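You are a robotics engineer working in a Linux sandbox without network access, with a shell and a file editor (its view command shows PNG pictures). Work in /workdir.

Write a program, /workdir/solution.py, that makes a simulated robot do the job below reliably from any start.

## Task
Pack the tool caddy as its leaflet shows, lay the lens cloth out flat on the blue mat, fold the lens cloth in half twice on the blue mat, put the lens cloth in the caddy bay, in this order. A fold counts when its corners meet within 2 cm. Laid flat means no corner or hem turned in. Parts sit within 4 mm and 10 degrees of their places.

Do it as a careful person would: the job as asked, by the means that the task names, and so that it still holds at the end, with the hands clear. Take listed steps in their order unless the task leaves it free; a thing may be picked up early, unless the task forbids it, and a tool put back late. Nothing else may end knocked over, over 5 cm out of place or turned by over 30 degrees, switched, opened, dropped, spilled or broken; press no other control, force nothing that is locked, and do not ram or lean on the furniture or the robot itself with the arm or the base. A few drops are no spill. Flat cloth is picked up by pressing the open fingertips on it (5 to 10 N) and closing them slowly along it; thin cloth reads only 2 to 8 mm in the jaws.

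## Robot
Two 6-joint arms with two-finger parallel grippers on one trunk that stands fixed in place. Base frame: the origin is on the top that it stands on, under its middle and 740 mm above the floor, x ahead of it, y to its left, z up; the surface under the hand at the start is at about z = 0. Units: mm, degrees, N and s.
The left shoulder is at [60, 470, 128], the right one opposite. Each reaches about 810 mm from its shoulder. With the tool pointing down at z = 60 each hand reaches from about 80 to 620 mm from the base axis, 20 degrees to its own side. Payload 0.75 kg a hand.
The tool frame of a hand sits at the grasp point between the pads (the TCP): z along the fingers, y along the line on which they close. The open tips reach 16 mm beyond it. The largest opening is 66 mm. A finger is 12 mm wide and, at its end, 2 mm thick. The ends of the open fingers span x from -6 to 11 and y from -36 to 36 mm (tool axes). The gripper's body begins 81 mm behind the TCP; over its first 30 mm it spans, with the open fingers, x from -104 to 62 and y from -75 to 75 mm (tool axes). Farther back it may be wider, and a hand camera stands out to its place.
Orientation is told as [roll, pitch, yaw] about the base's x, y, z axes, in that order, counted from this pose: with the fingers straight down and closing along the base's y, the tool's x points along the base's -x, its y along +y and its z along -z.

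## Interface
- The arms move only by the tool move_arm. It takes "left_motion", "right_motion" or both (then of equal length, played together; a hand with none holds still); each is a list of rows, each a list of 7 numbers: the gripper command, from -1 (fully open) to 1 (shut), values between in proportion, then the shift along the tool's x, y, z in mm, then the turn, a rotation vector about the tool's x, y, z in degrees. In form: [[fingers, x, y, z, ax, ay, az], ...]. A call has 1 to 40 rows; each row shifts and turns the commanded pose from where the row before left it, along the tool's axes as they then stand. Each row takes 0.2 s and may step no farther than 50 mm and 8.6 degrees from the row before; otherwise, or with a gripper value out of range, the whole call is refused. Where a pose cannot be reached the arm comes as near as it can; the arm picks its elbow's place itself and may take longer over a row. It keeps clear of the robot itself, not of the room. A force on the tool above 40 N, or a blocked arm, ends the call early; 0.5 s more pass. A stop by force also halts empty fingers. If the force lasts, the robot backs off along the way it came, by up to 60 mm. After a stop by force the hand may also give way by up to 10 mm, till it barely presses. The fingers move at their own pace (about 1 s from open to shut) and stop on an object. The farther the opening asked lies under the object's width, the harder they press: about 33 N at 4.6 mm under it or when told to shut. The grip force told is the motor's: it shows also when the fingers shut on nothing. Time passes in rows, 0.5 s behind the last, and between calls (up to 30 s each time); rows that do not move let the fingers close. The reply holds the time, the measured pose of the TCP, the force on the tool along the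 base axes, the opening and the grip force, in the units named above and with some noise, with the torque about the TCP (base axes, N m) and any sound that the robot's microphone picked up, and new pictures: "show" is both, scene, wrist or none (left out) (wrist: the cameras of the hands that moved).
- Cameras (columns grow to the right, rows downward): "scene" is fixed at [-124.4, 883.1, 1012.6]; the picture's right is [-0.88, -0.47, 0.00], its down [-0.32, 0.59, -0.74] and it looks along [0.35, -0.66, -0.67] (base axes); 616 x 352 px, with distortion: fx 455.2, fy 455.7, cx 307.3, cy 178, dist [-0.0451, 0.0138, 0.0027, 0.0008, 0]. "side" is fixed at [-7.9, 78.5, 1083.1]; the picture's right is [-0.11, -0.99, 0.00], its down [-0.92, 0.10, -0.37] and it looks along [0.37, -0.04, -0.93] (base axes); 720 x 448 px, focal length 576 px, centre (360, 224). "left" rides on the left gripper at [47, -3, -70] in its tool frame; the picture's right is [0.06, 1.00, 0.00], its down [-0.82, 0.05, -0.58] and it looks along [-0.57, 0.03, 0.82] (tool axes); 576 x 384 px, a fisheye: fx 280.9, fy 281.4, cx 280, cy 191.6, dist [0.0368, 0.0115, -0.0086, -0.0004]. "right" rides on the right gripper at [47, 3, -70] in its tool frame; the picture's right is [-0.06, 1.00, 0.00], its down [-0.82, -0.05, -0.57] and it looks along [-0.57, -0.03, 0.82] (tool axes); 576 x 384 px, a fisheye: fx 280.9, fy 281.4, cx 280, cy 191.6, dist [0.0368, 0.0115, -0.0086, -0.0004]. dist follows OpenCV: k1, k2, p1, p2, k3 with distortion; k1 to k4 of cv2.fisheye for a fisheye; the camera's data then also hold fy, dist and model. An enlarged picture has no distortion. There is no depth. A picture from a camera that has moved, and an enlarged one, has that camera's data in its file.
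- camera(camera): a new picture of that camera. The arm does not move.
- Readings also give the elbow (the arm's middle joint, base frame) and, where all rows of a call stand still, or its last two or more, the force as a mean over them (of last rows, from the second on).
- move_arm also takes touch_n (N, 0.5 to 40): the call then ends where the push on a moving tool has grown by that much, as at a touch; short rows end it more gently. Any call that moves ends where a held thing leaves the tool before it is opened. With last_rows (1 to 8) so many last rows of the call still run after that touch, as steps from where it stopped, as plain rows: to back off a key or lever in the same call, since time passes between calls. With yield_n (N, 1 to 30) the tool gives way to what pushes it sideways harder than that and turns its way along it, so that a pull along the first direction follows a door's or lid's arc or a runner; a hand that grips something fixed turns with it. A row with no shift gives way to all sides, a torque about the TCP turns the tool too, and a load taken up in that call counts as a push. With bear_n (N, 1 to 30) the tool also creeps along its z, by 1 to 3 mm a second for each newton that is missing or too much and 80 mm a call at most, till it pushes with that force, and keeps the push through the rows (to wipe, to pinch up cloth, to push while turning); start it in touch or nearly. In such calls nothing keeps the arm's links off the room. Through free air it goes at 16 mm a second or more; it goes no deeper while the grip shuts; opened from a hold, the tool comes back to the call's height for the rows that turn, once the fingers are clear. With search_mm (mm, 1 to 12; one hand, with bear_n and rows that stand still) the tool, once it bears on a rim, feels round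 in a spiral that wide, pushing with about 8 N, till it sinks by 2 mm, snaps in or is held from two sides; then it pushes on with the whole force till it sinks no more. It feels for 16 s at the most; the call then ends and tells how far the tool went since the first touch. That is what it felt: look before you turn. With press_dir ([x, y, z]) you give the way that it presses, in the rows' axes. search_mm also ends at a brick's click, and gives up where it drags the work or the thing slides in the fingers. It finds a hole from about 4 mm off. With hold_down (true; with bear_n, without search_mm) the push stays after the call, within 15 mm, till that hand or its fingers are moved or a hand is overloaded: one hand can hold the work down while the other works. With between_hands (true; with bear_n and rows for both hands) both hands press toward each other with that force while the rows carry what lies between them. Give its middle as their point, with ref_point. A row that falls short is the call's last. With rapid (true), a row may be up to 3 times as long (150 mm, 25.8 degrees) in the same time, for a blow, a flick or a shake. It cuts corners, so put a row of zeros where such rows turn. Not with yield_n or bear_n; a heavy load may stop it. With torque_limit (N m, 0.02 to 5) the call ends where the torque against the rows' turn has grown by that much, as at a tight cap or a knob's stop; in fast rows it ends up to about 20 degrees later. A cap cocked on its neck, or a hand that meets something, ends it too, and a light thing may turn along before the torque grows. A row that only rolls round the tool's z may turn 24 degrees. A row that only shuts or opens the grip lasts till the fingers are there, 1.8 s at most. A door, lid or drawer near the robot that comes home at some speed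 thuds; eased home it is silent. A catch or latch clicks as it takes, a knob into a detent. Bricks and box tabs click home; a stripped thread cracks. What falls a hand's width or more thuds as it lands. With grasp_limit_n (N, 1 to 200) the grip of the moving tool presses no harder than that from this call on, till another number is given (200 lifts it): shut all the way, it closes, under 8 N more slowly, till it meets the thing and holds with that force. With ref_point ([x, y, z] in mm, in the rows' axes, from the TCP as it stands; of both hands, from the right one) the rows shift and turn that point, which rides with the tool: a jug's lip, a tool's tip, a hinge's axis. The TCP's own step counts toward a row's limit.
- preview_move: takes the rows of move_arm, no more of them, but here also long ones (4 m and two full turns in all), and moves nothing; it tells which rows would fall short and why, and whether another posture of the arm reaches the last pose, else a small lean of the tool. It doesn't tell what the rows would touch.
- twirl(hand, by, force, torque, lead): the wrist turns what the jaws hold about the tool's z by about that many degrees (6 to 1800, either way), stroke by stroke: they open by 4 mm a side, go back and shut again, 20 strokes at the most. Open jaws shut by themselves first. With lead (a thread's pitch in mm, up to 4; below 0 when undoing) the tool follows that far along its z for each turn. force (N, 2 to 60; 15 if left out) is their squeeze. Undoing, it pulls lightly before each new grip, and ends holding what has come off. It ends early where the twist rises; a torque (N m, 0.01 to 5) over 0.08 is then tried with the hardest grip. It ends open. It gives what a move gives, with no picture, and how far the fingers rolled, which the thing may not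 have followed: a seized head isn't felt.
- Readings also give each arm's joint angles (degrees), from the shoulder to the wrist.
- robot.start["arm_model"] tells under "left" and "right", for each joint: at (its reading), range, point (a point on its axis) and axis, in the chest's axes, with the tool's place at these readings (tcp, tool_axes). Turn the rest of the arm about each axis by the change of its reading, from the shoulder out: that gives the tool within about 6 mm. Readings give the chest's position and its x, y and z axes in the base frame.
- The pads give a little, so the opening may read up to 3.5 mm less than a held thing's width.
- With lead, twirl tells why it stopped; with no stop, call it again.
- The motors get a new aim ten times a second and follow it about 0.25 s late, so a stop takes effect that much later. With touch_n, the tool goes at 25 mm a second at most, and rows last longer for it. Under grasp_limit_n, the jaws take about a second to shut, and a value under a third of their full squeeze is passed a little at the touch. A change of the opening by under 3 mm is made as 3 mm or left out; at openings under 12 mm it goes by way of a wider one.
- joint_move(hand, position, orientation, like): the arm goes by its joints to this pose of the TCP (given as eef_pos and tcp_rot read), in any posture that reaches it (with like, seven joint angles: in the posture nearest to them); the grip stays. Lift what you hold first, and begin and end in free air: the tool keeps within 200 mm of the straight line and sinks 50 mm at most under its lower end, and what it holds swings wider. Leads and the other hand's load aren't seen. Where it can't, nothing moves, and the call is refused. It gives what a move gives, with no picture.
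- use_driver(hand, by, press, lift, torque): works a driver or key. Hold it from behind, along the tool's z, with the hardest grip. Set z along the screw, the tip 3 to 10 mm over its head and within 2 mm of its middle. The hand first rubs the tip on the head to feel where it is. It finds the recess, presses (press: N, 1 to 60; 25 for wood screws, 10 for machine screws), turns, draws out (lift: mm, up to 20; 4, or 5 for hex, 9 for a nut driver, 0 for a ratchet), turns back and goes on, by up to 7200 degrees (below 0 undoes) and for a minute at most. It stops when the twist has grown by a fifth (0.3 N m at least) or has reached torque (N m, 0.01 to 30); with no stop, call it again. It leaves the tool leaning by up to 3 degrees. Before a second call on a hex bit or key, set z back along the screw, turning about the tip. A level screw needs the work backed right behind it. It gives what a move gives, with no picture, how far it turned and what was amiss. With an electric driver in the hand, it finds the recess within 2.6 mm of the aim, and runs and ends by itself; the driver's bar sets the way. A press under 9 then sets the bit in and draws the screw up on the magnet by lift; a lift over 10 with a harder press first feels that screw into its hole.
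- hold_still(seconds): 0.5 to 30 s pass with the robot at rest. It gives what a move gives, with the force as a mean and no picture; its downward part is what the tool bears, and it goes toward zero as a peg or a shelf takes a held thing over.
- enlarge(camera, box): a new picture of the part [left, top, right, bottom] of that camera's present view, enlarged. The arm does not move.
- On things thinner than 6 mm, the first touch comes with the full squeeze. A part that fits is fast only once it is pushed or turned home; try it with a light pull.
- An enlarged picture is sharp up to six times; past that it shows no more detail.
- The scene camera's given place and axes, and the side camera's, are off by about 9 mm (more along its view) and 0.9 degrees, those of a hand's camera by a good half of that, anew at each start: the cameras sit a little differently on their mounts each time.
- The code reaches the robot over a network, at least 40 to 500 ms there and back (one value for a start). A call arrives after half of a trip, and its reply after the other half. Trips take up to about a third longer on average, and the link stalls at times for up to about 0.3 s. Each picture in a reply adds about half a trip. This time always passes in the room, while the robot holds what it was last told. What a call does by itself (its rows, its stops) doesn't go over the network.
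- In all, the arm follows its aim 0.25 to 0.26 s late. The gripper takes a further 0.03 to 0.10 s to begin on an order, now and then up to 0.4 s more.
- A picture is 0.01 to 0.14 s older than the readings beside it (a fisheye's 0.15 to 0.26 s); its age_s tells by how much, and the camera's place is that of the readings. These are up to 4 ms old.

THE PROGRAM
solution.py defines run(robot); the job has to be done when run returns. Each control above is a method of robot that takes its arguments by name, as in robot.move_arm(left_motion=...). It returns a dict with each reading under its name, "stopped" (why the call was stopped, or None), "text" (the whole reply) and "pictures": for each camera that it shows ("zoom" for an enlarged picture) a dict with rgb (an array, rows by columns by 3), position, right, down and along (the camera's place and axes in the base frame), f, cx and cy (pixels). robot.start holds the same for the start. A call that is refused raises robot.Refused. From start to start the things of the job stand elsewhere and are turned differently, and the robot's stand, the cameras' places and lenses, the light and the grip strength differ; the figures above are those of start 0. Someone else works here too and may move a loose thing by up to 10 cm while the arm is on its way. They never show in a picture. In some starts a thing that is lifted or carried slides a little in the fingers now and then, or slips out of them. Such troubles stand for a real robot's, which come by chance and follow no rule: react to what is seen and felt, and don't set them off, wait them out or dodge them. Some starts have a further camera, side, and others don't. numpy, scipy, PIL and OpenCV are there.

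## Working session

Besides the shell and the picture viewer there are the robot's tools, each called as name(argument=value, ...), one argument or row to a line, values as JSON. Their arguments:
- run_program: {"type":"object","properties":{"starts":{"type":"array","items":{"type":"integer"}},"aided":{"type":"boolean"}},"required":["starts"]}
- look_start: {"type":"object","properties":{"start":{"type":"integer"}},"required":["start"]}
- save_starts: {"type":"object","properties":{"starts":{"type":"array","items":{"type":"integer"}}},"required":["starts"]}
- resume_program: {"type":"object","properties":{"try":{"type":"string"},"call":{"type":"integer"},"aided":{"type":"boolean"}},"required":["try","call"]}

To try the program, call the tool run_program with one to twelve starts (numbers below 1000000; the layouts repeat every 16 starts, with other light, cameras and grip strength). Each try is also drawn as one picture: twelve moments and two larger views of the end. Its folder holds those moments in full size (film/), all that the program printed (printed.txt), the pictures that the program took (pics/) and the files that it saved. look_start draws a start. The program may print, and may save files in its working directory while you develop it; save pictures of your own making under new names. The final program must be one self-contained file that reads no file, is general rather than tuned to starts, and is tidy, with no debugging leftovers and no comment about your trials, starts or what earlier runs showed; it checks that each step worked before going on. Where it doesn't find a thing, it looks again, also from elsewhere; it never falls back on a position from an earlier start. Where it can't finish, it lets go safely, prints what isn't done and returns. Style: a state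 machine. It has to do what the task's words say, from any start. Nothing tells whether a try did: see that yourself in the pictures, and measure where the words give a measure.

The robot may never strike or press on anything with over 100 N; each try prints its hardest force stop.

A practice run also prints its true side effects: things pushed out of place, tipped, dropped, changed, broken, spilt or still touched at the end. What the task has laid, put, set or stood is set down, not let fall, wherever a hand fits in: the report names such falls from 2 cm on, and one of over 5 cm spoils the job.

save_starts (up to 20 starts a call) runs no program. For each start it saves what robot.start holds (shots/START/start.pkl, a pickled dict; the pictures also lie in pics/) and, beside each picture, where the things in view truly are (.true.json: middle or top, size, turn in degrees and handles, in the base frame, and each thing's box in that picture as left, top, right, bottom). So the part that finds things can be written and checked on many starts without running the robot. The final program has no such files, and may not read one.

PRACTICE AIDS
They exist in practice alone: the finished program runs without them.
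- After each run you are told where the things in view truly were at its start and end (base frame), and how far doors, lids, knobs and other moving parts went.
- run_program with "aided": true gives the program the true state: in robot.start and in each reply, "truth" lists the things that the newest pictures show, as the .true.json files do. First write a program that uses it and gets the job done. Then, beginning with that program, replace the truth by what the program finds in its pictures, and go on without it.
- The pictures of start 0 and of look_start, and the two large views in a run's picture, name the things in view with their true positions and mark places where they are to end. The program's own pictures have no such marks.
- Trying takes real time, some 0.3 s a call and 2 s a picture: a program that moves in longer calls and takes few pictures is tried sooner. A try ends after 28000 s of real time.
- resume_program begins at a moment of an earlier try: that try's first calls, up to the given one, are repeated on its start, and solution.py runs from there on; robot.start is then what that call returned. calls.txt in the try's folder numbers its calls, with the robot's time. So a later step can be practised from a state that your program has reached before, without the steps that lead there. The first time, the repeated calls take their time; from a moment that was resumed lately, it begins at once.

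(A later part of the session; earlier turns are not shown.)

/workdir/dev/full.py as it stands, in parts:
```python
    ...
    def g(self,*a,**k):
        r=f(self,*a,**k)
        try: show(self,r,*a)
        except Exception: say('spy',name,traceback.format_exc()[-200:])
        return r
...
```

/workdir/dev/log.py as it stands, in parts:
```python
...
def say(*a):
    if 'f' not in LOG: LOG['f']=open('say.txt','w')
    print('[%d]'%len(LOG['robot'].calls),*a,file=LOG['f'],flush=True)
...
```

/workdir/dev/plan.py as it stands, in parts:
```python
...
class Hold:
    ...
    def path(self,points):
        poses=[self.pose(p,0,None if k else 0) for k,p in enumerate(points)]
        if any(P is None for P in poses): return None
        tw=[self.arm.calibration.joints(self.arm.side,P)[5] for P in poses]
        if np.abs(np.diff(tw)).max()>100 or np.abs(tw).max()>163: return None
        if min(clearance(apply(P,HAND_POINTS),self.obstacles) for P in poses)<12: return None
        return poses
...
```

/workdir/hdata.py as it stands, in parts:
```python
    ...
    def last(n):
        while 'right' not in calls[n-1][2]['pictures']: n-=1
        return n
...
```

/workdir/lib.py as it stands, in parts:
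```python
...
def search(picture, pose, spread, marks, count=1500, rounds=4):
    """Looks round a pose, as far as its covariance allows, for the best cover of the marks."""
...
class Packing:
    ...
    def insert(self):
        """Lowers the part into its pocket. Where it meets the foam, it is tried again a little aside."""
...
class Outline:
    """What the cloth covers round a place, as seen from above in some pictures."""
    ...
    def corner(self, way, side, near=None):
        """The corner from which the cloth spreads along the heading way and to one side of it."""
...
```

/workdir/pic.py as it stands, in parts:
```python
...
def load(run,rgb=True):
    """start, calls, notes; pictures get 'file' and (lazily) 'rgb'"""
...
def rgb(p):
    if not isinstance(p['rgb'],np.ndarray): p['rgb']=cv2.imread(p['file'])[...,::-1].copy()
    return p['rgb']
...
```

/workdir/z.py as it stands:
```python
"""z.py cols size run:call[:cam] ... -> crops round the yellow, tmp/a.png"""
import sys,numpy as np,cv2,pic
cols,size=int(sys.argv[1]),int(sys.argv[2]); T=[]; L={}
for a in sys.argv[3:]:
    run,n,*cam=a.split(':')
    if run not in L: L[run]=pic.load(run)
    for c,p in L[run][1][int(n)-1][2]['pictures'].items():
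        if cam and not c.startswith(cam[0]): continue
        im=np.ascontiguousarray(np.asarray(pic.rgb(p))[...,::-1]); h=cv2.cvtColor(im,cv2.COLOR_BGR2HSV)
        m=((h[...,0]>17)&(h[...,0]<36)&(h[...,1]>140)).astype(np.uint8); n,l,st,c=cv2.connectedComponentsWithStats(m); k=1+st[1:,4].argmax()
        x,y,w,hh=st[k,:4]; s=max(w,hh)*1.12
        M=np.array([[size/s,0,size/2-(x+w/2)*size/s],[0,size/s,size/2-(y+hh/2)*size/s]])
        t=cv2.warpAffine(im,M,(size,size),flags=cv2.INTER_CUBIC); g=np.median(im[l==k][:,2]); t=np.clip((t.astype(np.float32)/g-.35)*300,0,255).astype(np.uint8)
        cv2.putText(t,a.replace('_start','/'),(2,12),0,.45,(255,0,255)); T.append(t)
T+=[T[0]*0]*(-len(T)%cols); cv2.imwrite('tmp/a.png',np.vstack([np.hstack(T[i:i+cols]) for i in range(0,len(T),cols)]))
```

```bash
cd /workdir && cat > tmp/f1b.py <<'E'
import sys,glob,re,numpy as np
def C(line):
    m=re.search(r'(-?\d+,-?\d+,-?\d+ ){4}open',line)
    return m and np.array([list(map(int,p.split(','))) for p in m[0].split()[:4]])
for d in sorted(glob.glob('runs/'+sys.argv[1]+'*')):
    L=[l for l in open(d+'/say.txt') if 'why' not in l]
    ii=[i for i,l in enumerate(L) if '>> fold_once' in l]
    if not ii: continue
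    i=ii[-1]; c=C([l for l in L[:i] if 'overview' in l][-1]); k=np.argsort(c[:,0]); n,f=k[:2],k[2:]; order=[n[c[n,1].argmax()],f[c[f,1].argmax()],f[c[f,1].argmin()],n[c[n,1].argmin()]]
    j=next((j for j in range(i,len(L)) if '<< check_first' in L[j]),None)
    if j is None: continue
    S=L[i:j]; plan=re.search(r'plan (\d)',''.join(S))[1]
    leads=[l for l in S if re.search(r'lead [lr] \S+ o\S+ F\S+ [lr] ',l) and C(l) is not None]
    land,rel=leads[-2],leads[-1]; fin=C([l for l in S if 'overview' in l][0])[order]
    tips=sorted([np.array(list(map(int,t.split(',')))) for t in re.findall(r' [lr] (\S+) o',land)],key=lambda p:p[0]); op=re.findall(r' o([\d.]+)',land)
    a,b=C(land)[order],C(rel)[order]; out=[]
    for tip,(lo,up) in zip(tips,((0,3),(1,2))):
        o=a[lo]*(1,1,0); g=lambda p:'%3d,%3d,%2d'%tuple(p-o)
        out.append('tip %s held %s rel %s end %s'%(g(tip),g(a[up]),g(b[up]),g(fin[up])))
    print(d[-2:],plan,' | '.join(out))
E
python3 tmp/f1b.py 039; python3 tmp/f1b.py 046
```

```text
56 1 tip   5,-14,17 held   3,-17,35 rel  -8,  0, 5 end  -7, -1, 4 | tip -12,-25,14 held  -3,-25,11 rel  -6,  5,21 end  -4, 10,17
59 1 tip   9,-12,14 held  -5,-15,14 rel  -4, -9,21 end  -6, -1,15 | tip -10,-19,16 held  -2,-21,14 rel  -2,  6,17 end   0, 10,13
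60 1 tip  10,-15,16 held   0,-15,17 rel   0, -9,19 end  -1, -1,17 | tip -11,-23,10 held -17,-24,31 rel  -7,  8, 3 end  -4,  5, 3
61 1 tip   6,-11,11 held  -4,-17,21 rel  -4,  7, 8 end  -5,  3, 7 | tip  -9,-15,12 held  -2,-16,11 rel  -3,  3,21 end   0, 13, 5
62 1 tip   7,-12,12 held  -4,-12,10 rel  -1,-12,21 end  -3, -3,17 | tip -15,-24,13 held -20,-24,20 rel -16,  5,11 end  -6,  9, 4
64 1 tip  12,-14,12 held  -3,-14,11 rel   1, -6,16 end  -3,  3, 9 | tip -11,-26,12 held   1,-27,14 rel   0,  3,16 end   3,  5,11
65 0 tip  10,-11,11 held  -2,-16,19 rel   0,  0,18 end  -2,  1,12 | tip -12,-15,11 held -10,-17,12 rel  -4,-11, 8 end   1,-13, 3
66 0 tip  11,-17,12 held   3,-21,20 rel   4, -2,15 end   4, -2,13 | tip -13,-20, 8 held  -6,-22, 7 rel  -4,-16,16 end   1, -2,12
67 1 tip   6,-16,10 held  -8,-16,10 rel  -6, -6,22 end  -6, -1,11 | tip -14,-30,14 held  -3,-30,13 rel  -5,  8,15 end  -3, 11,10
68 1 tip   3, -8,11 held  -4, -8,18 rel -10, -4, 7 end  -9, -6, 8 | tip -24,-32,12 held -18,-33, 9 rel -11, 10,13 end -10,  8,14
69 1 tip   6,-17,12 held  -6,-17,11 rel  -6,-21,15 end  -6,-14,18 | tip -18,-34,14 held  -9,-35,28 rel -12,-59,11 end -11,-55,11
70 0 tip   5,-17,12 held  -4,-15,12 rel  -4,-28, 8 end   5,-19,17 | tip -20,-22,11 held -14,-24,11 rel -12,-29,17 end  -6, 15,10
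71 1 tip   7,-12,13 held  -5,-11,12 rel  -5,-21,19 end  -5, -1,14 | tip -22,-29,12 held -15,-30, 9 rel -11,-32, 5 end  -7, 13,14
72 0 tip   1,-21,11 held  -3,-21,20 rel   0, -8,12 end  -7, -6,11 | tip -17,-23,12 held  -9,-24,12 rel -11, 13,20 end  -8, 18,10
73 1 tip   1,-15,11 held -16,-14,12 rel -14,-17,20 end -14, -2, 8 | tip -18,-34,12 held -15,-34,10 rel -14,-36, 5 end -14, 20,11
74 0 tip  11,-16, 9 held   5,-16, 9 rel   8,-16,19 end   3, -8,15 | tip -19,-18,14 held  -8,-21,13 rel  -8,  0, 9 end  -6,  7, 5
75 1 tip  -3,-15,10 held -17,-14, 8 rel -16, -4,13 end -15, -6,10 | tip -16,-32,13 held -12,-32,10 rel -11,  2,18 end  -7, 12,11
76 1 tip   8,-19,10 held  -4,-20,11 rel  -4,-10,16 end  -4, -6,14 | tip -13,-30,10 held -21,-31,27 rel -11, -9, 4 end  -9,-11, 5
77 1 tip  18, -5,14 held   6, -7,12 rel   9,  5,20 end   9,  9,15 | tip   1,-29,13 held   7,-29,10 rel   8,-14,21 end  11, -9,15
78 1 tip   5,-15,10 held  -6,-16, 8 rel  -7,-16,17 end  -8, -5,14 | tip -17,-31,13 held -33,-31,19 rel -30,-46,18 end -24,-27,17
79 1 tip   1,-15,11 held  -3,-17,25 rel  -2,  9, 4 end -10,  3, 3 | tip -21,-35,14 held -11,-36,11 rel  -8, 15,13 end  -7, 17,14
```

```bash
cd /workdir && cat pic.py | head -40; cat zc.py; cat > tmp/cv.py <<'E'
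import sys,glob,pickle,numpy as np,cv2
sys.path.insert(0,'.')
import pic
ims=[]
for s in sys.argv[2:]:
    run='039_start'+s; st,calls,notes=pic.load(run)
    for n in notes:
        if n[1]=='corner' and n[2] in sys.argv[1].split(','):
            p=calls[n[4]][2]['pictures']['zoom']; pic.rgb(p); im=cv2.resize(p['rgb'],(330,330),interpolation=cv2.INTER_AREA)[:,:,::-1].copy()
            cv2.putText(im,s+' '+n[2],(4,14),0,0.5,(255,255,255),1); ims.append(im)
while len(ims)%4: ims.append(0*ims[0])
cv2.imwrite('tmp/a.png',np.vstack([np.hstack(ims[i:i+4]) for i in range(0,len(ims),4)]))
E
python3 tmp/cv.py one-1,one1 56 59 61 62 66 67
```

```text
import sys,glob,pickle,os,cv2,numpy as np
def load(run,rgb=True):
    """start, calls, notes; pictures get 'file' and (lazily) 'rgb'"""
    d=run if os.path.isdir(run) else 'runs/'+run
    st,calls,notes=pickle.load(open(d+'/log.pkl','rb'))
    files={}
    for f in sorted(glob.glob(d+'/pics/*.png'),key=lambda f:int(os.path.basename(f).split('_')[0])):
        n,cam=os.path.basename(f)[:-4].split('_',1); files.setdefault(cam,[]).append(f)
    need={}
    for c in calls:
        for cam,p in c[2]['pictures'].items(): need.setdefault(cam,[]).append(p)
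    for cam,ps in need.items():
        for p,f in zip(ps,files[cam][-len(ps):]): p['file']=f
    return st,calls,notes
def rgb(p):
    if not isinstance(p['rgb'],np.ndarray): p['rgb']=cv2.imread(p['file'])[...,::-1].copy()
    return p['rgb']
def sheet(ims,out,cols,width,labels=None):
    cell=width//cols; rs=[cv2.resize(i,(cell,int(i.shape[0]*cell/i.shape[1])),interpolation=cv2.INTER_AREA if cell<i.shape[1] else cv2.INTER_CUBIC) for i in ims]
    rows=[]
    for k in range(0,len(rs),cols):
        h=max(i.shape[0] for i in rs[k:k+cols]); row=np.zeros((h,cell*cols,3),np.uint8)
        for j,i in enumerate(rs[k:k+cols]):
            row[:i.shape[0],j*cell:(j+1)*cell]=i
            if labels: cv2.putText(row,str(labels[k+j]),(j*cell+4,14),0,0.5,(255,0,255),1)
        rows.append(row)
    cv2.imwrite(out,np.vstack(rows)[...,::-1])
if __name__=='__main__':   # pic.py run cols width sel...   sel: N | A-B | cam:A-B
    out='tmp/a.png'
    if os.path.exists(out): os.remove(out)
    st,calls,notes=load(sys.argv[1]); ims=[];lab=[]
    for s in sys.argv[4:]:
        cam,_,s=s.rpartition(':'); a,_,b=s.partition('-')
        for n in range(int(a),min(int(b or a),len(calls))+1):
            for c,p in calls[n-1][2]['pictures'].items():
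                if not cam or c in cam.split(','): ims.append(rgb(p)); lab.append(f'{n} {c}')
    print(len(ims),'pictures'); sheet(ims,out,int(sys.argv[2]),int(sys.argv[3]),lab)
"""zc.py cols size run:call[:cam]:corner ... -> undistorted crops round a true corner, tmp/a.png"""
import sys,numpy as np,cv2,pic
cols,size=int(sys.argv[1]),int(sys.argv[2]); T=[]; L={}
for a in sys.argv[3:]:
    run,n,cam,k=a.split(':')
    if run not in L: L[run]=pic.load(run)
    r=L[run][1][int(n)-1][2]
    for c,p in r['pictures'].items():
        if cam and not c.startswith(cam): continue
        im=np.ascontiguousarray(np.asarray(pic.rgb(p))[...,::-1])
        t=[t for t in r['truth'] if t['name']=='lens cloth'][0]
        P=np.array(t['own_corners'][int(k)],float)-p['position']; v=np.array([P@p['right'],P@p['down'],P@p['along']])
        th=np.arctan2(np.hypot(*v[:2]),v[2]); d=v[:2]/np.hypot(*v[:2])*th*(1+.037*th*th)*p['f']+(p['cx'],p['cy'])
        s=90*p['f']/np.linalg.norm(v)
        M=np.array([[size/s,0,size/2-d[0]*size/s],[0,size/s,size/2-d[1]*size/s]])
        t=cv2.warpAffine(im,M,(size,size),flags=cv2.INTER_CUBIC); t=np.clip(t*1.25,0,255).astype(np.uint8)
        cv2.putText(t,a.replace('_start','/'),(2,12),0,.45,(255,0,255)); T.append(t)
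T+=[T[0]*0]*(-len(T)%cols); cv2.imwrite('tmp/a.png',np.vstack([np.hstack(T[i:i+cols]) for i in range(0,len(T),cols)]))
```

View /workdir/tmp/a.png

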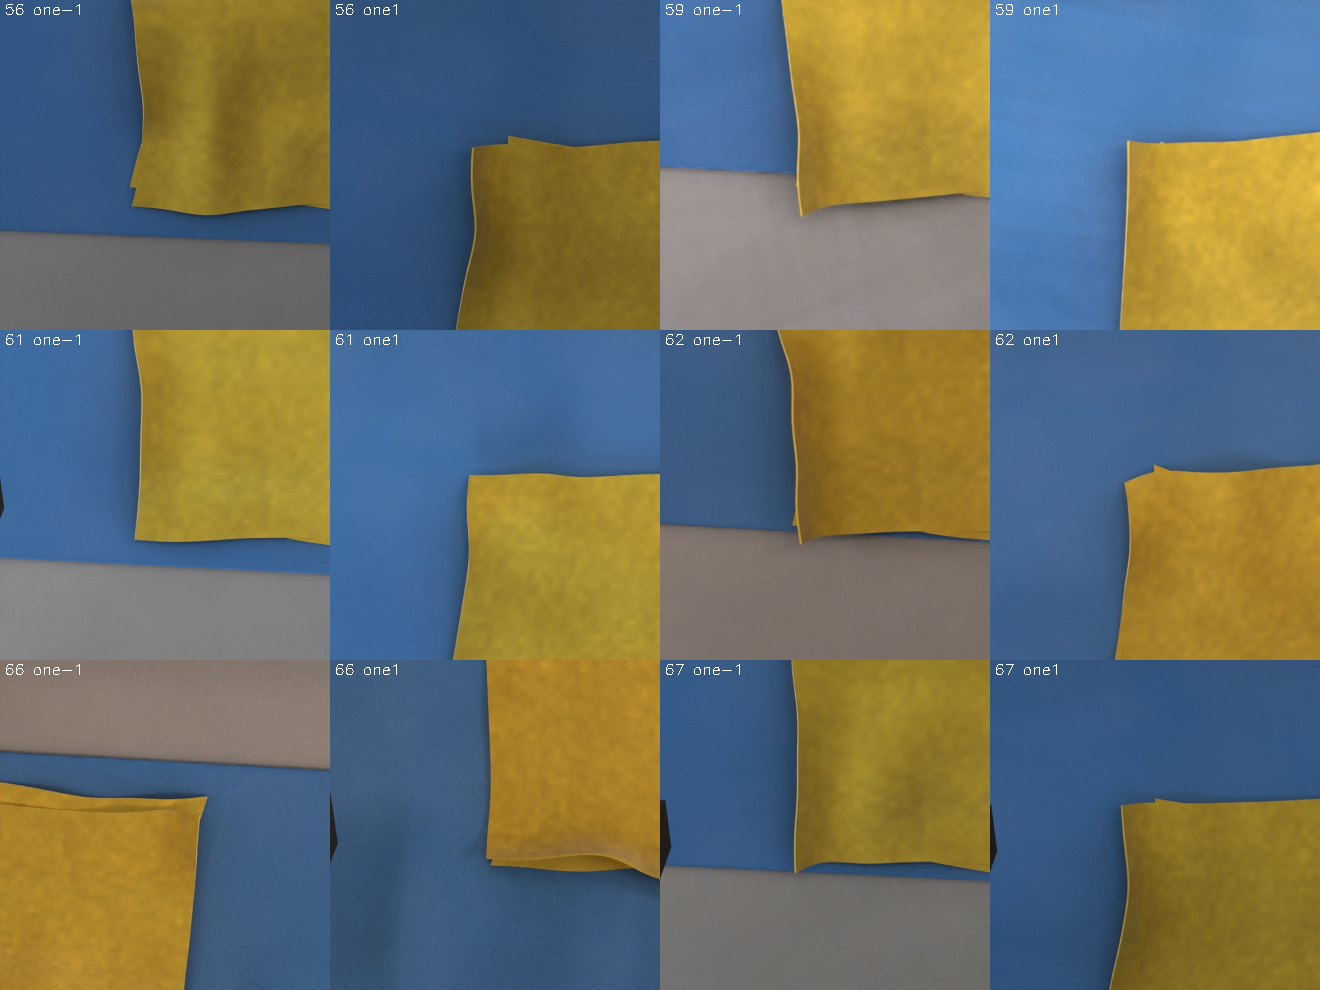

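```bash
cd /workdir && for s in 73 76; do grep -v why runs/046_start$s/say.txt | sed -n '/>> fold_once/,/<< fold_once/p' | cut -c1-200 | head -24; done
```

```text
[271] >> fold_once
[271]   plan 1 [('r', 1, 0), ('l', -1, 16)]
[274]     lead r 241,28,48 o37.0 F0,-3,-1 l 457,27,55 o37.0 F-7,9,-2 | 225,266,3 468,258,4 467,15,6 226,19,3 open 0.99 top 9
[274]     fitted [-0.  -0.5] G28 aside -12
[274]     fitted [ 6.5 -3. ] G28 aside 12
[277]     press r F-4,-11,8 off [1.  2.2 1.2] tilt [0.6 0.2] l F-11,11,10 off [0.7 0.3 0.4] tilt [ 0.3 -0.3]
[279]     lead r 241,44,17 o1.7 F2,4,0 l 461,40,19 o2.0 F2,-3,0 | 226,265,3 468,258,5 464,41,17 223,44,18 open 0.94 top 28
[279]     pinch r at 240,45,2 G28 o1.7 l at 462,40,2 G28 o2.0
[280]     lead r 225,22,68 o1.7 F-1,-6,-1 l 444,24,63 o2.0 F0,0,-1 | 216,116,3 455,112,5 447,24,60 208,21,68 open 0.54 top 78
[281]     lead r 216,102,11 o1.7 F-1,-2,-2 l 437,78,12 o2.0 F0,-1,-1 | 215,117,3 455,112,4 440,78,10 199,103,12 open 0.41 top 33
[282]     lead r 218,118,49 o28.4 F-2,-6,-1 l 440,92,49 o27.7 F1,1,-1 | 215,117,3 455,112,4 441,76,5 201,100,20 open 0.45 top 27
[283]   plan None False
[283]   plan 0 [('l', -1, 0)]
[286]     lead l 214,82,52 o11.9 F0,1,-1 | 215,117,3 455,112,4 441,76,5 201,100,20 open 0.45 top 27
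[289]     press l F-3,8,7 off [-0.1 -5.6 -0. ] tilt [ 0.4 -0.6]
[291]     lead l 218,108,50 o65.7 F0,0,-1 | 215,117,3 455,112,3 439,135,12 202,116,8 open 0.54 top 19
[291]     stroke layers 2 end 219,130,2 | 215,117,3 202,116,8
[291]   plan 0 [('l', -1, 0)]
[293]     lead l 435,54,47 o12.2 F7,-8,2 | 215,117,3 455,112,3 439,135,12 202,116,8 open 0.54 top 19
[296]     press l F-7,7,1 off [ 6.4 -6.   0.2] tilt [0.1 0. ]
[298]     lead l 437,82,51 o66.0 F5,-5,1 | 215,117,3 455,112,3 442,132,11 202,116,8 open 0.55 top 19
[298]     stroke layers 2 end 439,105,2 | 455,112,3 442,132,11
[299]     under 217,128,3 452,101,3
[299] << fold_once  t=829 cpu=2.0
[287] >> fold_once
[287]   plan 1 [('r', 1, 0), ('l', -1, 20)]
[290]     lead r 249,5,49 o36.7 F1,5,0 l 462,12,54 o37.0 F-1,4,-1 | 476,249,12 236,238,3 236,-4,3 470,8,17 open 0.98 top 17
[290]     fitted [-2.5  1. ] G28 aside -12
[290]     fitted [ 5.5 -3.1] G28 aside 12
[293]     press r F-2,-3,13 off [ 0.7 -0.2  0.7] tilt [0.2 0.2] l F0,-3,16 off [-1.1  1.2  0.3] tilt [ 0.2 -0.4]
[295]     lead r 247,23,21 o2.2 F2,2,1 l 467,28,16 o1.3 F-2,3,-2 | 479,245,12 236,238,3 236,23,21 459,27,32 open 0.93 top 32
[295]     pinch r at 246,25,2 G28 o2.2 l at 469,27,2 G28 o1.3
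[296]     lead r 233,12,63 o2.2 F-2,-4,-2 l 454,12,66 o1.3 F-4,6,-1 | 471,112,11 231,106,3 221,12,63 444,14,82 open 0.56 top 82
[297]     lead r 239,87,10 o2.2 F2,4,1 l 459,82,10 o1.3 F0,0,0 | 472,112,10 231,106,3 227,86,11 451,81,27 open 0.48 top 27
[298]     lead r 237,102,47 o27.5 F-1,-3,-2 l 460,98,47 o28.2 F0,0,0 | 471,112,10 231,106,3 227,96,16 461,103,4 open 0.50 top 18
[299]   plan 0 [('r', 1, -16)]
[301]     lead r 238,65,50 o11.4 F2,6,1 | 471,112,10 231,106,3 227,96,16 461,103,4 open 0.50 top 18
[304]     press r F-3,-10,7 off [0.  2.2 0.1] tilt [0.7 0.3]
[306]     lead r 238,93,56 o66.0 F-2,-10,-2 | 471,112,10 231,106,3 227,101,14 461,103,4 open 0.50 top 18
[306]     stroke layers 2 end 239,116,2 | 231,106,3 227,101,14
[306]   plan None False
[306]   plan 0 [('l', -1, 8)]
[309]     lead l 458,60,45 o12.1 F1,-2,-2 | 471,112,10 231,106,3 227,101,14 461,103,4 open 0.50 top 18
[312]     press l F2,-4,14 off [ 0.3  1.1 -0.6] tilt [ 0.1 -0.2]
[314]     lead l 461,86,50 o66.0 F3,-2,1 | 473,112,8 231,106,3 227,100,14 463,101,5 open 0.51 top 17
[314]     stroke layers 2 end 462,109,2 | 473,112,8 463,101,5
[315]     under 235,113,3 475,106,3
[315] << fold_once  t=899 cpu=4.5
```

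```bash
cd /workdir
cat > tmp/f2b.py <<'E'
import sys,glob,re,numpy as np
def C(line):
    m=re.search(r'(-?\d+,-?\d+,-?\d+ ){4}open',line)
    return m and np.array([list(map(int,p.split(','))) for p in m[0].split()[:4]])
V=lambda t:np.array(list(map(int,t.split(','))))
for d in sorted(glob.glob('runs/'+sys.argv[1]+'*')):
    L=[l for l in open(d+'/say.txt') if 'why' not in l]
    ii=[i for i,l in enumerate(L) if '>> fold_once' in l]
    if not ii: continue
    i=ii[-1]; c=C([l for l in L[:i] if 'overview' in l][-1]); k=np.argsort(c[:,0]); n,f=k[:2],k[2:]; order=[n[c[n,1].argmax()],f[c[f,1].argmax()],f[c[f,1].argmin()],n[c[n,1].argmin()]]
    for i in [i for i,l in enumerate(L) if '>> fold_twice' in l][:2]:
        S=L[i:]; S=S[:next((j for j,l in enumerate(S) if '<< fold_tw' in l),len(S))]
        p=[l for l in S if ' pinch ' in l]
        if not p: continue
        m=re.search(r'l at (\S+) G\d+ o(\S+)',p[0]); a=V(m[1])*(1,1,0); leads=[l for l in S if 'lead l' in l and C(l) is not None]
        g=lambda l:' '.join('%d,%d,%d'%tuple(q-a) for q in C(l)[order][1:3])
        pr=re.search(r'l F(\S+) off (\[.*?\]) tilt (\[.*?\])',[l for l in S if ' press ' in l][0])
        st=re.findall(r'pinch r at \S+ G\d+ o(\S+)',''.join(L[i+len(S):])) if 'clear True' in ''.join(S) else ''
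        print(d[-2:],S[0].split()[0],re.search(r"\('l'.*?\)",''.join(S))[0][5:],'before',g(leads[0]),'F',pr[1],'after',g(leads[1]),'o',m[2],'OK' if 'clear True' in ''.join(S) else 'MISS','stow',st)
E
python3 tmp/f2b.py 046
```

```text
68 [297]  -1, -12) before 27,12,3 18,20,14 F -7,6,7 after -7,14,17 -5,1,33 o 2.7 OK stow ['1.7']
69 [304]  -1, -20) before 26,18,4 16,-37,11 F -7,5,9 after -4,-2,25 -16,-22,49 o 8.6 OK stow ['0.0', '1.7']
70 [278]  -1, -24) before 27,13,5 21,28,10 F -5,6,8 after -5,4,28 -2,26,38 o 3.0 OK stow ['3.3']
71 [286]  -1, -16) before 25,13,4 17,26,14 F -7,5,8 after -4,0,30 -4,31,32 o 1.8 OK stow ['3.6']
72 [296]  -1, -32) before 24,20,3 20,31,11 F -4,5,8 after -8,12,21 -8,33,21 o 1.9 OK stow ['0.0', '0.0', '1.7']
73 [309]  -1, -24) before 16,19,3 10,28,13 F -7,6,7 after 9,6,4 0,29,19 o 1.7 MISS stow 
73 [325]  -1, -8) before 23,-4,3 23,16,3 F -8,8,7 after 20,-13,4 -6,18,26 o 1.7 MISS stow 
74 [294]  -1, -20) before 26,18,3 20,24,5 F -5,6,8 after -8,15,21 -8,22,31 o 2.6 OK stow ['5.5']
75 [292]  -1, -20) before 26,16,3 19,28,11 F -7,6,9 after 22,6,3 4,27,25 o 1.5 MISS stow 
75 [308]  -1, -20) before 26,7,3 15,34,7 F -6,6,8 after -6,6,18 -15,34,29 o 2.4 OK stow ['3.3']
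76 [317]  -1, -8) before 26,22,8 16,11,5 F 0,1,15 after -5,19,29 -4,5,36 o 2.2 OK stow ['4.0']
77 [320]  -1, -12) before 12,17,3 22,9,15 F -8,6,8 after 4,14,3 -2,9,17 o 8.1 MISS stow 
78 [326]  -1, -28) before 24,19,3 -1,-8,17 F -6,5,7 after -5,17,17 -13,-4,27 o 2.7 OK stow ['2.6']
79 [295]  -1, -12) before 26,15,4 22,23,14 F -5,5,11 after -4,4,27 1,19,28 o 1.7 OK stow ['3.4']
```

```bash
cd /workdir && for s in 73 75; do grep -v why runs/046_start$s/say.txt | sed -n '/>> check_first/,/lifts clear/p' | cut -c1-200 | head -19; done; python3 zc.py 4 330 046_start73:312:l:1 046_start73:317:l:1 046_start73:318:l:1 046_start73:322:l:1 046_start75:295:l:1 046_start75:300:l:1 046_start75:301:l:1 046_start75:305:l:1
```

```text
[299] >> check_first_fold
[302]   overview area 0.554 in view 1.00 | true 214,116,3 454,112,3 441,132,11 201,115,8 open 0.55 top 19
[302]   plan 0 [('l', -1, 0)]
[304]     lead l 434,112,50 o0.0 F-1,2,0 | 214,116,3 454,112,3 441,132,11 201,115,8 open 0.55 top 19
[307]     nudge 432,111,3 1,-19,0 tip 435,90,44 | 214,116,3 455,111,3 449,120,13 208,120,9 open 0.53 top 16
[307]     even True 217,117,3 452,110,3
[307] << check_first_fold shape 331,65 2.8 [247.1 131.4] t=860 cpu=1.4
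[307] >> check_first_fold
[309]   overview area 0.527 in view 1.00 | true 214,116,3 455,111,3 449,120,13 208,120,9 open 0.53 top 16
[309]     even False 217,117,3 452,110,3
[309] << check_first_fold shape 333,66 1.1 [244.9 127.7] t=867 cpu=0.5
[309] >> fold_twice
[309]   plan 0 [('l', -1, -24), ('r', 1, -20)]
[313]     lead l 439,90,50 o33.0 F-2,1,-1 r 450,19,50 o37.3 F4,5,-1 | 214,116,3 455,111,3 449,120,13 208,120,9 open 0.53 top 16
[313]     fitted [11.5 -0.7] G24 aside 30
[313]     fitted [ 3.1 -5.4] G28 aside -12
[316]     press l F-7,6,7 off [ 1.6 -3.   0.8] tilt [0.4 0.7] r F-9,-10,7 off [3.9 5.2 1.6] tilt [-0.6  1. ]
[318]     lead l 433,92,21 o1.7 F-4,1,-1 r 434,16,16 o2.3 F2,3,-1 | 214,112,3 448,98,4 439,121,19 213,116,10 open 0.48 top 27
[318]     pinch l at 439,92,2 G24 o1.7 r at 435,14,2 G28 o2.3
[288] >> check_first_fold
[292]   overview area 0.520 in view 1.00 | true 228,121,3 461,109,3 454,121,11 214,115,10 open 0.51 top 21
[292]     even False 228,116,3 459,107,3
[292] << check_first_fold shape 341,62 1.7 [245.6 124.5] t=830 cpu=1.4
[292] >> fold_twice
[292]   plan 0 [('l', -1, -20), ('r', 1, -24)]
[296]     lead l 451,90,52 o33.0 F-2,2,-1 r 461,21,52 o37.2 F-1,-1,0 | 228,121,3 461,109,3 454,121,11 214,115,10 open 0.51 top 21
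[296]     fitted [-0.6  3.6] G24 aside 30
[296]     fitted [ 0.6 -4.5] G28 aside -12
[299]     press l F-7,6,9 off [ 1.7 -1.4  1.8] tilt [0.4 0.6] r F-9,-11,8 off [3.6 2.8 2.1] tilt [-0.5  0.8]
[301]     lead l 429,94,20 o1.5 F-3,2,-1 r 443,13,18 o2.4 F2,2,0 | 227,117,5 457,99,3 439,120,25 216,107,11 open 0.47 top 31
[301]     pinch l at 435,93,2 G24 o1.5 r at 444,15,2 G28 o2.4
[302]     lead l 415,88,42 o1.5 F2,-2,0 r 422,17,40 o2.4 F4,5,0 | 227,117,5 460,93,3 421,118,47 216,107,11 open 0.45 top 51
[302]     lifts clear False
[304] >> check_first_fold
[308]   overview area 0.452 in view 1.00 | true 227,116,5 460,97,3 449,124,7 216,107,11 open 0.49 top 18
[308]     even False 228,116,3 459,107,3
[308] << check_first_fold shape 337,66 3.3 [226.4 117.5] t=886 cpu=1.3
[308] >> fold_twice
```

```bash
cd /workdir && python3 zc.py 4 320 046_start73:309:l:1 046_start73:313:l:1 046_start73:318:l:1 046_start73:319:l:1 046_start75:292:l:1 046_start75:296:l:1 046_start75:301:l:1 046_start75:302:l:1
```

```text
(no output)
```

View /workdir/tmp/a.png

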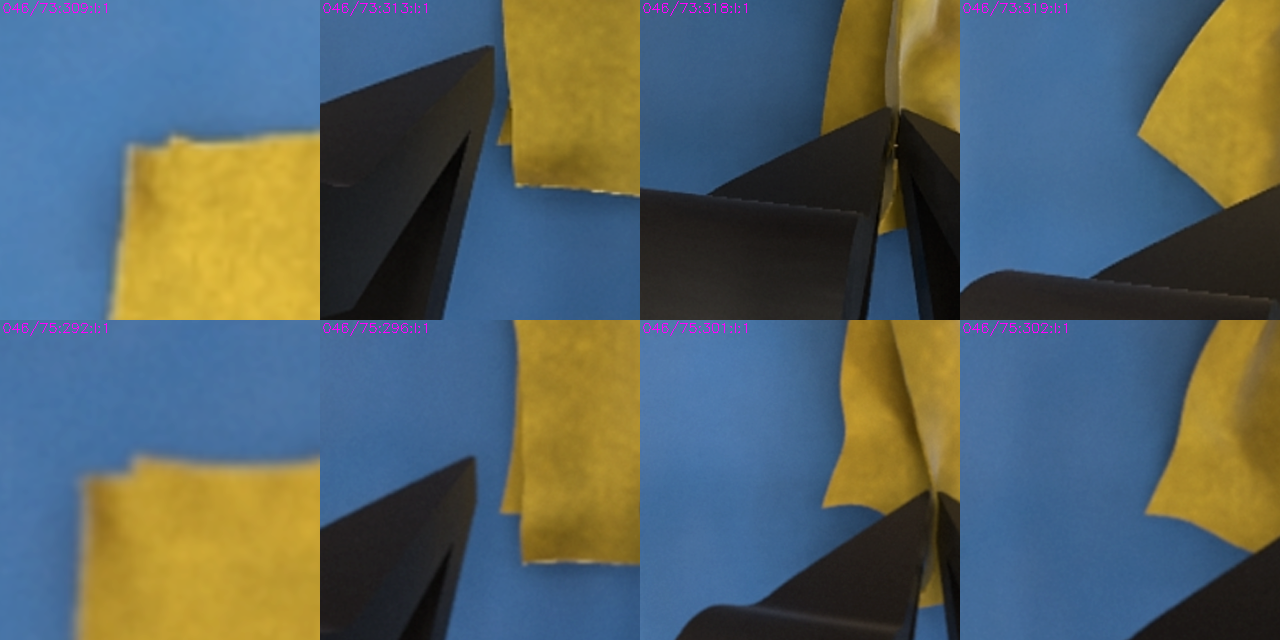

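```bash
cd /workdir && cat > flat.py <<'E'
import sys,glob,re,numpy as np
def C(line):
    m=re.search(r'(-?\d+,-?\d+,-?\d+ ){4}open',line)
    return m and np.array([list(map(int,p.split(','))) for p in m[0].split()[:4]])
for d in sorted(glob.glob('runs/'+sys.argv[1]+'*')):
    L=[l for l in open(d+'/say.txt') if 'why' not in l]; out=[]
    for i,l in enumerate(L):
        if '<< inspect' in l:
            o=[l for l in L[:i] if 'overview' in l][-1]; c=C(o)
            if c is None: continue
            k=np.argsort(c[:,0]); n,f=k[:2],k[2:]; c=c[[n[c[n,1].argmax()],f[c[f,1].argmax()],f[c[f,1].argmin()],n[c[n,1].argmin()]]]
            nxt=re.search(r'>> (\w+)',''.join(L[i:i+3])); m=re.search(r'area (\S+) lacking (\S+)',l)
            s='%s/%s a%s l%s'%(*re.search(r'open (\S+) top (\d+)',o).groups(),m[1][:4],m[2].split('.')[0])
            if nxt and nxt[1]=='fold_once': s+=' '+l.split()[0]+' sides '+' '.join('%d'%np.linalg.norm((c[j]-c[(j+1)%4])[:2]) for j in range(4))+' z '+' '.join(map(str,c[:,2]))
            out.append(s+(' '+nxt[1][:2] if nxt else ''))
    print(d[-2:],' | '.join(out))
E
python3 flat.py 046; grep -v why runs/046_start77/say.txt | grep -n "survey\|caddy None\|caddy False" | head -5;  grep -v why runs/046_start77/say.txt | sed -n '/>> fold_once/,/>> fold_twice/p' | cut -c1-190 | sed -n '2,9p;20,27p'; grep -v why runs/046_start77/say.txt | sed -n '/>> stow/,/>> check_bay/p' | cut -c1-190; grep -v why runs/046_start74/say.txt | grep -B12 FAILED | cut -c1-200
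```

```text
68 0.71/36 a0.74 l55 tu | 0.67/35 a0.69 l67 tu | 0.98/12 a1.01 l11 [265] sides 243 244 240 238 z 10 3 3 3 fo
69 0.81/21 a0.90 l70 tu | 0.84/25 a0.86 l48 tu | 0.97/13 a1.00 l14 sm | 0.99/13 a1.01 l8 [273] sides 239 243 234 244 z 4 5 13 3 fo
70 0.87/18 a0.89 l37 tu | 0.94/11 a0.97 l16 sm | 0.95/11 a0.98 l10 sm | 0.96/11 a0.98 l9 [247] sides 240 238 233 246 z 8 5 5 3 fo
71 0.78/28 a0.79 l66 tu | 0.96/12 a0.99 l10 [255] sides 243 240 237 240 z 3 7 4 3 fo
72 0.82/26 a0.83 l49 tu | 0.97/15 a0.99 l10 [257] sides 239 243 234 245 z 4 3 8 10 fo
73 0.85/26 a0.88 l41 tu | 0.99/9 a1.02 l6 [271] sides 243 243 241 247 z 3 4 6 3 fo
74 0.87/24 a0.89 l48 tu | 0.76/28 a0.77 l59 tu | 0.95/14 a0.98 l17 sm | 0.96/13 a0.99 l11 [265] sides 240 237 231 248 z 13 4 3 3 fo
75 0.83/26 a0.85 l42 tu | 0.95/11 a0.98 l10 sm | 0.96/11 a0.98 l9 [260] sides 241 233 244 245 z 5 3 4 3 fo
76 0.68/32 a0.70 l80 tu | 0.87/21 a0.89 l29 tu | 0.97/16 a1.00 l16 sm | 0.98/17 a1.00 l10 [287] sides 240 241 234 242 z 3 12 17 3 fo
77 0.84/24 a0.86 l47 tu | 0.98/13 a1.01 l8 [268] sides 240 244 239 238 z 13 4 4 10 fo
78 0.84/23 a0.86 l38 tu | 0.99/14 a1.01 l10 [295] sides 244 242 230 242 z 3 3 14 3 fo
79 0.82/27 a0.84 l49 tu | 0.96/12 a0.99 l10 [256] sides 238 241 234 242 z 11 5 3 11 fo
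4:[29] survey None  t=115 cpu=4.8
50:[63] survey None  t=204 cpu=0.4
178:[168]     caddy None bias [0. 0. 0.]
181:[169]     caddy None bias [ 0. -0. -0.]
[268]   plan 1 [('r', 1, -4), ('l', -1, 16)]
[271]     lead r 241,48,47 o37.2 F2,2,0 l 448,15,52 o36.9 F-5,8,-2 | 245,276,13 484,249,4 460,6,4 223,39,10 open 0.98 top 13
[271]     fitted [-2.4  0.8] G28 aside -12
[271]     fitted [ 5.4 -1.6] G28 aside 12
[274]     press r F-2,-5,12 off [1.  1.8 2. ] tilt [0.3 0.1] l F-2,1,18 off [-0.3 -0.3  1.1] tilt [ 0.1 -0.3]
[276]     lead r 238,65,19 o1.9 F-1,-2,-1 l 455,32,20 o1.9 F1,-1,0 | 245,276,12 485,246,3 461,33,18 226,65,17 open 0.92 top 29
[276]     pinch r at 237,66,2 G28 o1.9 l at 456,32,2 G28 o1.9
[277]     lead r 259,20,63 o1.9 F1,1,0 l 478,19,63 o1.9 F-3,5,-2 | 227,105,14 465,113,7 484,20,61 247,18,61 open 0.56 top 73
[293]     press l F-1,0,13 off [0.3 0.2 0.6] tilt [ 0.1 -0.2]
[295]     lead l 466,89,50 o66.0 F-4,4,-2 | 228,113,9 466,113,3 476,105,15 236,116,15 open 0.51 top 17
[295]     stroke layers 2 end 468,111,2 | 466,113,3 476,105,15
[296]     under 259,125,3 465,108,3
[296] << fold_once  t=870 cpu=2.0
[296] >> check_first_fold
[299]   overview area 0.524 in view 1.00 | true 228,113,9 466,112,3 476,104,15 236,116,15 open 0.51 top 17
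[299]   plan 0 [('l', -1, 0)]
[395] >> stow
[395]   plan 0 [('r', -1, 12)]
[398]     lead r 350,53,50 o28.2 F3,3,1 | 241,113,5 251,101,9 235,120,19 261,121,5 open 0.25 top 36
[398]     fitted [-1.   0.1] G16 aside 0
[401]     press r F-8,-13,10 off [1.7 1.3 2. ] tilt [-0.  -0.2]
[403]     lead r 335,54,16 o1.6 F-2,-6,-1 | 241,113,5 248,98,13 232,119,17 260,121,4 open 0.25 top 34
[403]     pinch r at 334,55,2 G16 o1.6
[404]   call move_arm stopped: stopped in row 10 (right hand): the held thing left the tool; the commanded pose is now th
[404]     lead r 460,35,28 o0.0 F2,2,0 | 289,100,7 323,80,10 291,96,19 315,109,8 open 0.26 top 34
[407] << stow  t=1252 cpu=0.3
[407] >> square_up
[411]   overview area 0.070 in view 0.47 | true 289,100,7 323,80,10 291,96,19 315,109,8 open 0.26 top 34
[411]   plan None False
[411]   plan None False
[411]   plan None False
[411]   plan None False
[411]   plan None False
[411]   plan None False
[411]   plan None False
[411]   plan None False
[411]     nudge 363,1,9 0,-49,0 tip 523,-140,151 | 289,100,7 323,80,10 291,96,19 315,109,8 open 0.26 top 34
[411] << square_up  t=1269 cpu=4.4
[411] >> check_bay
[134] withdraw multimeter  t=399 cpu=0.0
[135]     caddy (57, 1.0, array([-0.2, -0. ,  0.1, -0. ,  0. ,  0. ])) bias [ 0.1  0.  -0.2]
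[135]     held in_hand [-1.5  0.1 20. ] [ 0.11 -0.   -0.99] open 49.6 off [-0.8 -1.5 12.7]
[139]     settle False [ 0.8  0.5 -0.5] [ 0.   0.4 -0. ]
[139] align multimeter off [ 0.8  0.7 15.1] F [ 1.5  1.3 -0.5] t=408 cpu=0.1
[140] insert multimeter off [-0.6  1.3  5.9] F [0.3  0.29 1.22] t=410 cpu=0.0
[141] sink multimeter off [-0.3  1.3 -0.1] F [-0.12 -1.38  6.9 ] t=411 cpu=0.0
[144]     caddy (134, 0.97, array([ 0. ,  0.4, -0. ,  0. ,  0. ,  0. ])) bias [-0. -0. -0.]
[144] release multimeter  t=417 cpu=0.1
[144] choose tip pack at [ 670.7 -616.2   -0.2] yaw -13 lean 18 open 40 t=417 cpu=0.0
[145]     seen False 0.91 0.93
[145] approach tip pack at [ 732.4 -609.3   -0.7] yaw 166 lean 18 open 40 t=424 cpu=0.4
[145] FAILED there is no way to pick up the tip pack
```

```bash
cd /workdir && cat > f2.py <<'E'
import sys,glob,re,numpy as np
def C(line):
    m=re.search(r'(-?\d+,-?\d+,-?\d+ ){4}open',line)
    return m and np.array([list(map(int,p.split(','))) for p in m[0].split()[:4]])
V=lambda t:np.array(list(map(int,t.split(','))))
for d in sorted(glob.glob('runs/'+sys.argv[1]+'*')):
    L=[l for l in open(d+'/say.txt') if 'why' not in l]
    ii=[i for i,l in enumerate(L) if '>> fold_once' in l]
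    if not ii: continue
    i=ii[-1]; c=C([l for l in L[:i] if 'overview' in l][-1]); k=np.argsort(c[:,0]); n,f=k[:2],k[2:]; order=[n[c[n,1].argmax()],f[c[f,1].argmax()],f[c[f,1].argmin()],n[c[n,1].argmin()]]
    ii=[i for i,l in enumerate(L) if '>> fold_twice' in l]
    if not ii: continue
    S=L[ii[-1]:]; j=next((j for j,l in enumerate(S) if '<< check_second' in l),None)
    if j is None: continue
    S=S[:j]; leads=[l for l in S if re.search(r'lead l \S+ o\S+ F\S+ r ',l) and C(l) is not None]
    land,rel=leads[-2],leads[-1]; a,b,e=C(land)[order],C(rel)[order],C([l for l in S if 'overview' in l][0])[order]; o=a[0]*(1,1,0)
    g=lambda p:'%3d,%3d,%2d'%tuple((p-o)*(-1,1,1)); tips=[V(t) for t in re.findall(r' [lr] (\S+) o',land)]; op=re.findall(r' o([\d.]+)',land)
    print(d[-2:],'tips',g(tips[0]),g(tips[1]),*op,'| outer',g(a[1]),'>',g(b[1]),'>',g(e[1]),'| inner',g(a[2]),'>',g(b[2]),'>',g(e[2]),'| c0 moved',(a[0]-C(leads[0])[order][0])[:2])
E
python3 f2.py 039; python3 f2.py 046; python3 z.py 5 260 046_start70:247:l 046_start71:255:l 046_start74:265:l 046_start75:260:l 046_start79:256:l
```

```text
56 tips -21,-12,16 -20,-106,20 1.6 1.9 | outer -21,-14,15 >  -9,-19,19 >   7,-18,17 | inner -25, -5,36 >  16, -6, 5 >  15, -3, 6 | c0 moved [ 0 -1]
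59 tips -17, -9,19 -19,-91,22 2.0 2.0 | outer -18, -8,15 >  -9,-15,13 >  -5, -7,17 | inner -16, 15,26 >   6, 12, 3 >   7, 10, 3 | c0 moved [-3 -2]
61 tips -17, -4,17 -15,-95,21 6.6 2.2 | outer -19, -9,15 > -10, -8,19 >  -2,  0,18 | inner -23,  6,25 >   9,  7,15 >  13,  9,10 | c0 moved [ 0 -4]
62 tips -19,-11,18 -16,-92,18 2.5 8.1 | outer -20,  0,14 >  -7,  1,21 >   8, -2,19 | inner -23,  9,28 >  13, 13,11 >  18,  9, 9 | c0 moved [ 0 -3]
66 tips -27,-13,18 -22,-99,18 2.0 1.7 | outer -27,  9,15 > -14,  6, 7 > -13,  8, 5 | inner -27,  5,18 >  -9,  5,15 >   1,  5,15 | c0 moved [ 0 -7]
68 tips -10,-29,17  -4,-111,18 2.7 2.1 | outer -11,-13,16 >  -3,-15,20 >   4,-11,19 | inner -11,-25,32 >  21, -8, 5 >  20, -6, 3 | c0 moved [0 1]
69 tips -19,-13,17 -18,-92,17 8.6 1.8 | outer -21,-15,20 > -10,-19,17 >  -9,-12, 9 | inner  -2, -7,29 >   5, -8,12 >   0, -4,14 | c0 moved [-1 -7]
70 tips -16,-20,18 -14,-99,18 2.6 1.9 | outer -18,-16,26 >   4,-22,18 >  11,-12,10 | inner -18,  6,37 >  14,  8,12 >  14, 12, 7 | c0 moved [ 0 -5]
71 tips -21,-19,16 -21,-97,19 1.8 2.4 | outer -24,-18,27 > -32,-23,30 >  24,-18,15 | inner -23, 14,28 > -23, 12,30 >  30, 15, 2 | c0 moved [-1 -3]
72 tips -10,-23,20 -12,-97,19 1.9 1.7 | outer -11,-12,23 >   6,-15,11 >   6, -8,11 | inner  -5,  9,25 >  17,  9, 6 >  16, 11, 4 | c0 moved [-1 -3]
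74 tips -19,-15,18 -21,-98,18 2.6 2.6 | outer -20,  0,17 > -13, -9,20 >  -3, -2,21 | inner -19,  7,28 >   4,  6, 7 >   3,  7, 5 | c0 moved [ 0 -5]
75 tips -11,-27,18 -21,-102,20 2.4 2.4 | outer -11,-20,15 > -10,-22,16 >   3,-21,21 | inner  -2,  8,24 >  12,  9, 3 >  11,  9, 4 | c0 moved [0 0]
76 tips -17,-18,18 -12,-109,15 2.2 2.4 | outer -20,  1,27 >  13,  5,13 >  25,  2, 5 | inner -20,-13,34 >  31, -8, 5 >  33, -8, 5 | c0 moved [ 0 -1]
77 tips -24,-10,17 -19,-93,22 2.2 1.9 | outer -26,-14,25 >  -1,-20,14 >  -2,-11,16 | inner -28,  7,21 >  13,  7,16 >  19,  8,15 | c0 moved [0 0]
78 tips -16,-12,18 -18,-85,20 2.9 1.9 | outer -15,  5,16 > -13,  6,23 >  -3,  6,25 | inner  -7,-24,14 >  -4,-24, 5 > -10,-25, 5 | c0 moved [ 0 -7]
79 tips -12,-20,17 -13,-99,19 1.7 2.1 | outer -14,-14,23 >   6,-12, 8 >   5, -3, 9 | inner -20,  1,24 >  13, 12, 9 >  13, 12, 9 | c0 moved [-1 -4]
```

View /workdir/tmp/a.png

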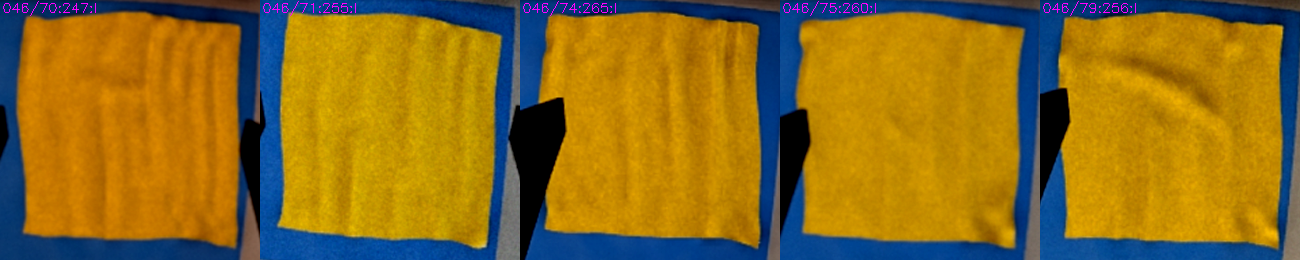

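```bash
cd /workdir && for s in 68 69 70 71 72 74 75 76 78 79; do echo -n "$s: "; grep -v why runs/046_start$s/say.txt | sed -n '/>> fold_twice/,/<< fold_twice/p' | grep -E "fitted|pinch l" | tail -3 | sed 's/^\[[0-9]*\] *//; s/fitted//; s/  */ /g' | tr '\n' ' '; grep -v why runs/046_start$s/say.txt | sed -n '/>> stow/,/<< stow/p' | grep -E "fitted" | sed 's/^\[[0-9]*\] *//; s/fitted//; s/  */ /g; s/aside 0//' | tr '\n' ' '; echo; done
cat > tmp/ov.py <<'E'
import sys,glob,pickle,numpy as np
sys.path.insert(0,'.')
from lib import *
E=[]
for d in sorted(glob.glob('runs/046_*')):
    st,calls,notes=pickle.load(open(d+'/log.pkl','rb')); state=None; last=None
    for n in notes:
        if n[1]=='state':
            if n[2]=='fold_once' and last is not None:
                o=Outline.__new__(Outline); o.points=last[2].astype(float); o.height=3; o.depth=lambda p:0; C=last[3][0]
                row=[]
                for way,side in ((90,-1),(90,1),(-90,1),(-90,-1)):
                    p=o.corner(way,side).point; t=C[np.linalg.norm(C-p,axis=1).argmin()]; row.append('%3d,%3d z%2d'%(*(p-t)[:2],t[2]))
                print(d[-2:],' | '.join(row))
        if n[1]=='outline': last=n
E
python3 tmp/ov.py
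```

```text
68:  [0.7 4.4] G24 aside 25  [-0.7 -4.5] G28 aside -12 pinch l at 450,97,2 G24 o2.7 r at 448,11,2 G28 o2.1  [-1.5 0.1] G16  
69:  [0.5 1.5] G24 aside 17  [ 0.5 -1.5] G28 aside -12 pinch l at 431,146,2 G24 o8.6 r at 437,67,2 G28 o1.8  [0. 0.] G16   [-3. -0.2] G16  
70:  [-0.5 2.6] G24 aside 31  [-8.5 -1.3] G28 aside -12 pinch l at 433,44,2 G24 o3.0 r at 437,-37,2 G28 o1.9  [0. 0.] G16  
71:  [1.9 3.4] G24 aside 28  [ 1.6 -3. ] G28 aside -12 pinch l at 439,96,2 G24 o1.8 r at 442,15,2 G28 o2.4  [-1.5 0.1] G16  
72:  [ 0.5 -1.2] G24 aside 28  [0.5 0. ] G28 aside -12 pinch l at 430,87,2 G24 o1.9 r at 434,10,2 G28 o1.7  [-1.5 0. ] G16   [-8. 0.1] G16   [-8. 0.1] G20  
74:  [-0.5 -0.2] G24 aside 21  [-5.8 -6.7] G28 aside -12 pinch l at 413,47,2 G24 o2.6 r at 423,-39,2 G28 o2.2  [0. 0.] G16  
75:  [8.4 2. ] G24 aside 32  [ 7.6 -11.1] G28 aside -12 pinch l at 434,90,2 G24 o2.4 r at 433,13,2 G28 o2.1  [-1.5 -0. ] G16  
76:  [0.5 1.5] G24 aside 17  [ 1.5 -0. ] G28 aside -12 pinch l at 447,90,2 G24 o2.2 r at 444,-3,2 G28 o2.4  [ 1. -0.] G16  
78:  [3. 0.1] G24 aside 17  [-1. -1.] G28 aside -12 pinch l at 438,94,2 G24 o2.7 r at 443,20,2 G28 o1.9  [-1.5 -0.2] G16  
79:  [-2. 3.7] G24 aside 26  [-1. -1.5] G28 aside -12 pinch l at 441,92,2 G24 o1.7 r at 442,11,2 G28 o2.1  [ 1. -0.] G16  
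68   0, -1 z 3 |   0,  0 z 3 |   4, -2 z10 |  -4, -1 z 3
69   0,  0 z 3 |   2, -1 z13 |   2, -4 z 4 |  -2,  0 z 5
70   1,  0 z 3 |   0,  0 z 5 |   1, -3 z 8 |  -3,  0 z 5
71   0, -1 z 3 |   0,  1 z 4 |   3,  0 z 3 |  -3,  0 z 7
72   0, -1 z10 |   0,  0 z 8 |   4, -7 z 4 |  -4, -3 z 3
73   1,  0 z 3 |   0,  0 z 6 |   2, -3 z 3 |  -4, -1 z 4
74   0,  0 z 3 |   0,  0 z 3 |   0, -2 z13 |  -1,  0 z 4
75   4,  0 z 3 |   0,  0 z 4 |   3, -4 z 5 |  -2, -2 z 3
76   0,  0 z 3 |   4, -6 z17 |   3, -2 z 3 |  -2, -4 z12
77   1,  0 z10 |  -1,  0 z 4 |   4,  0 z13 |  -1, -1 z 4
78   0, -2 z 3 |   5,  0 z14 |   2, -1 z 3 |  -2,  0 z 3
79   0, -1 z11 |   0,  0 z 3 |   2, -4 z11 |  -2, -2 z 5
```

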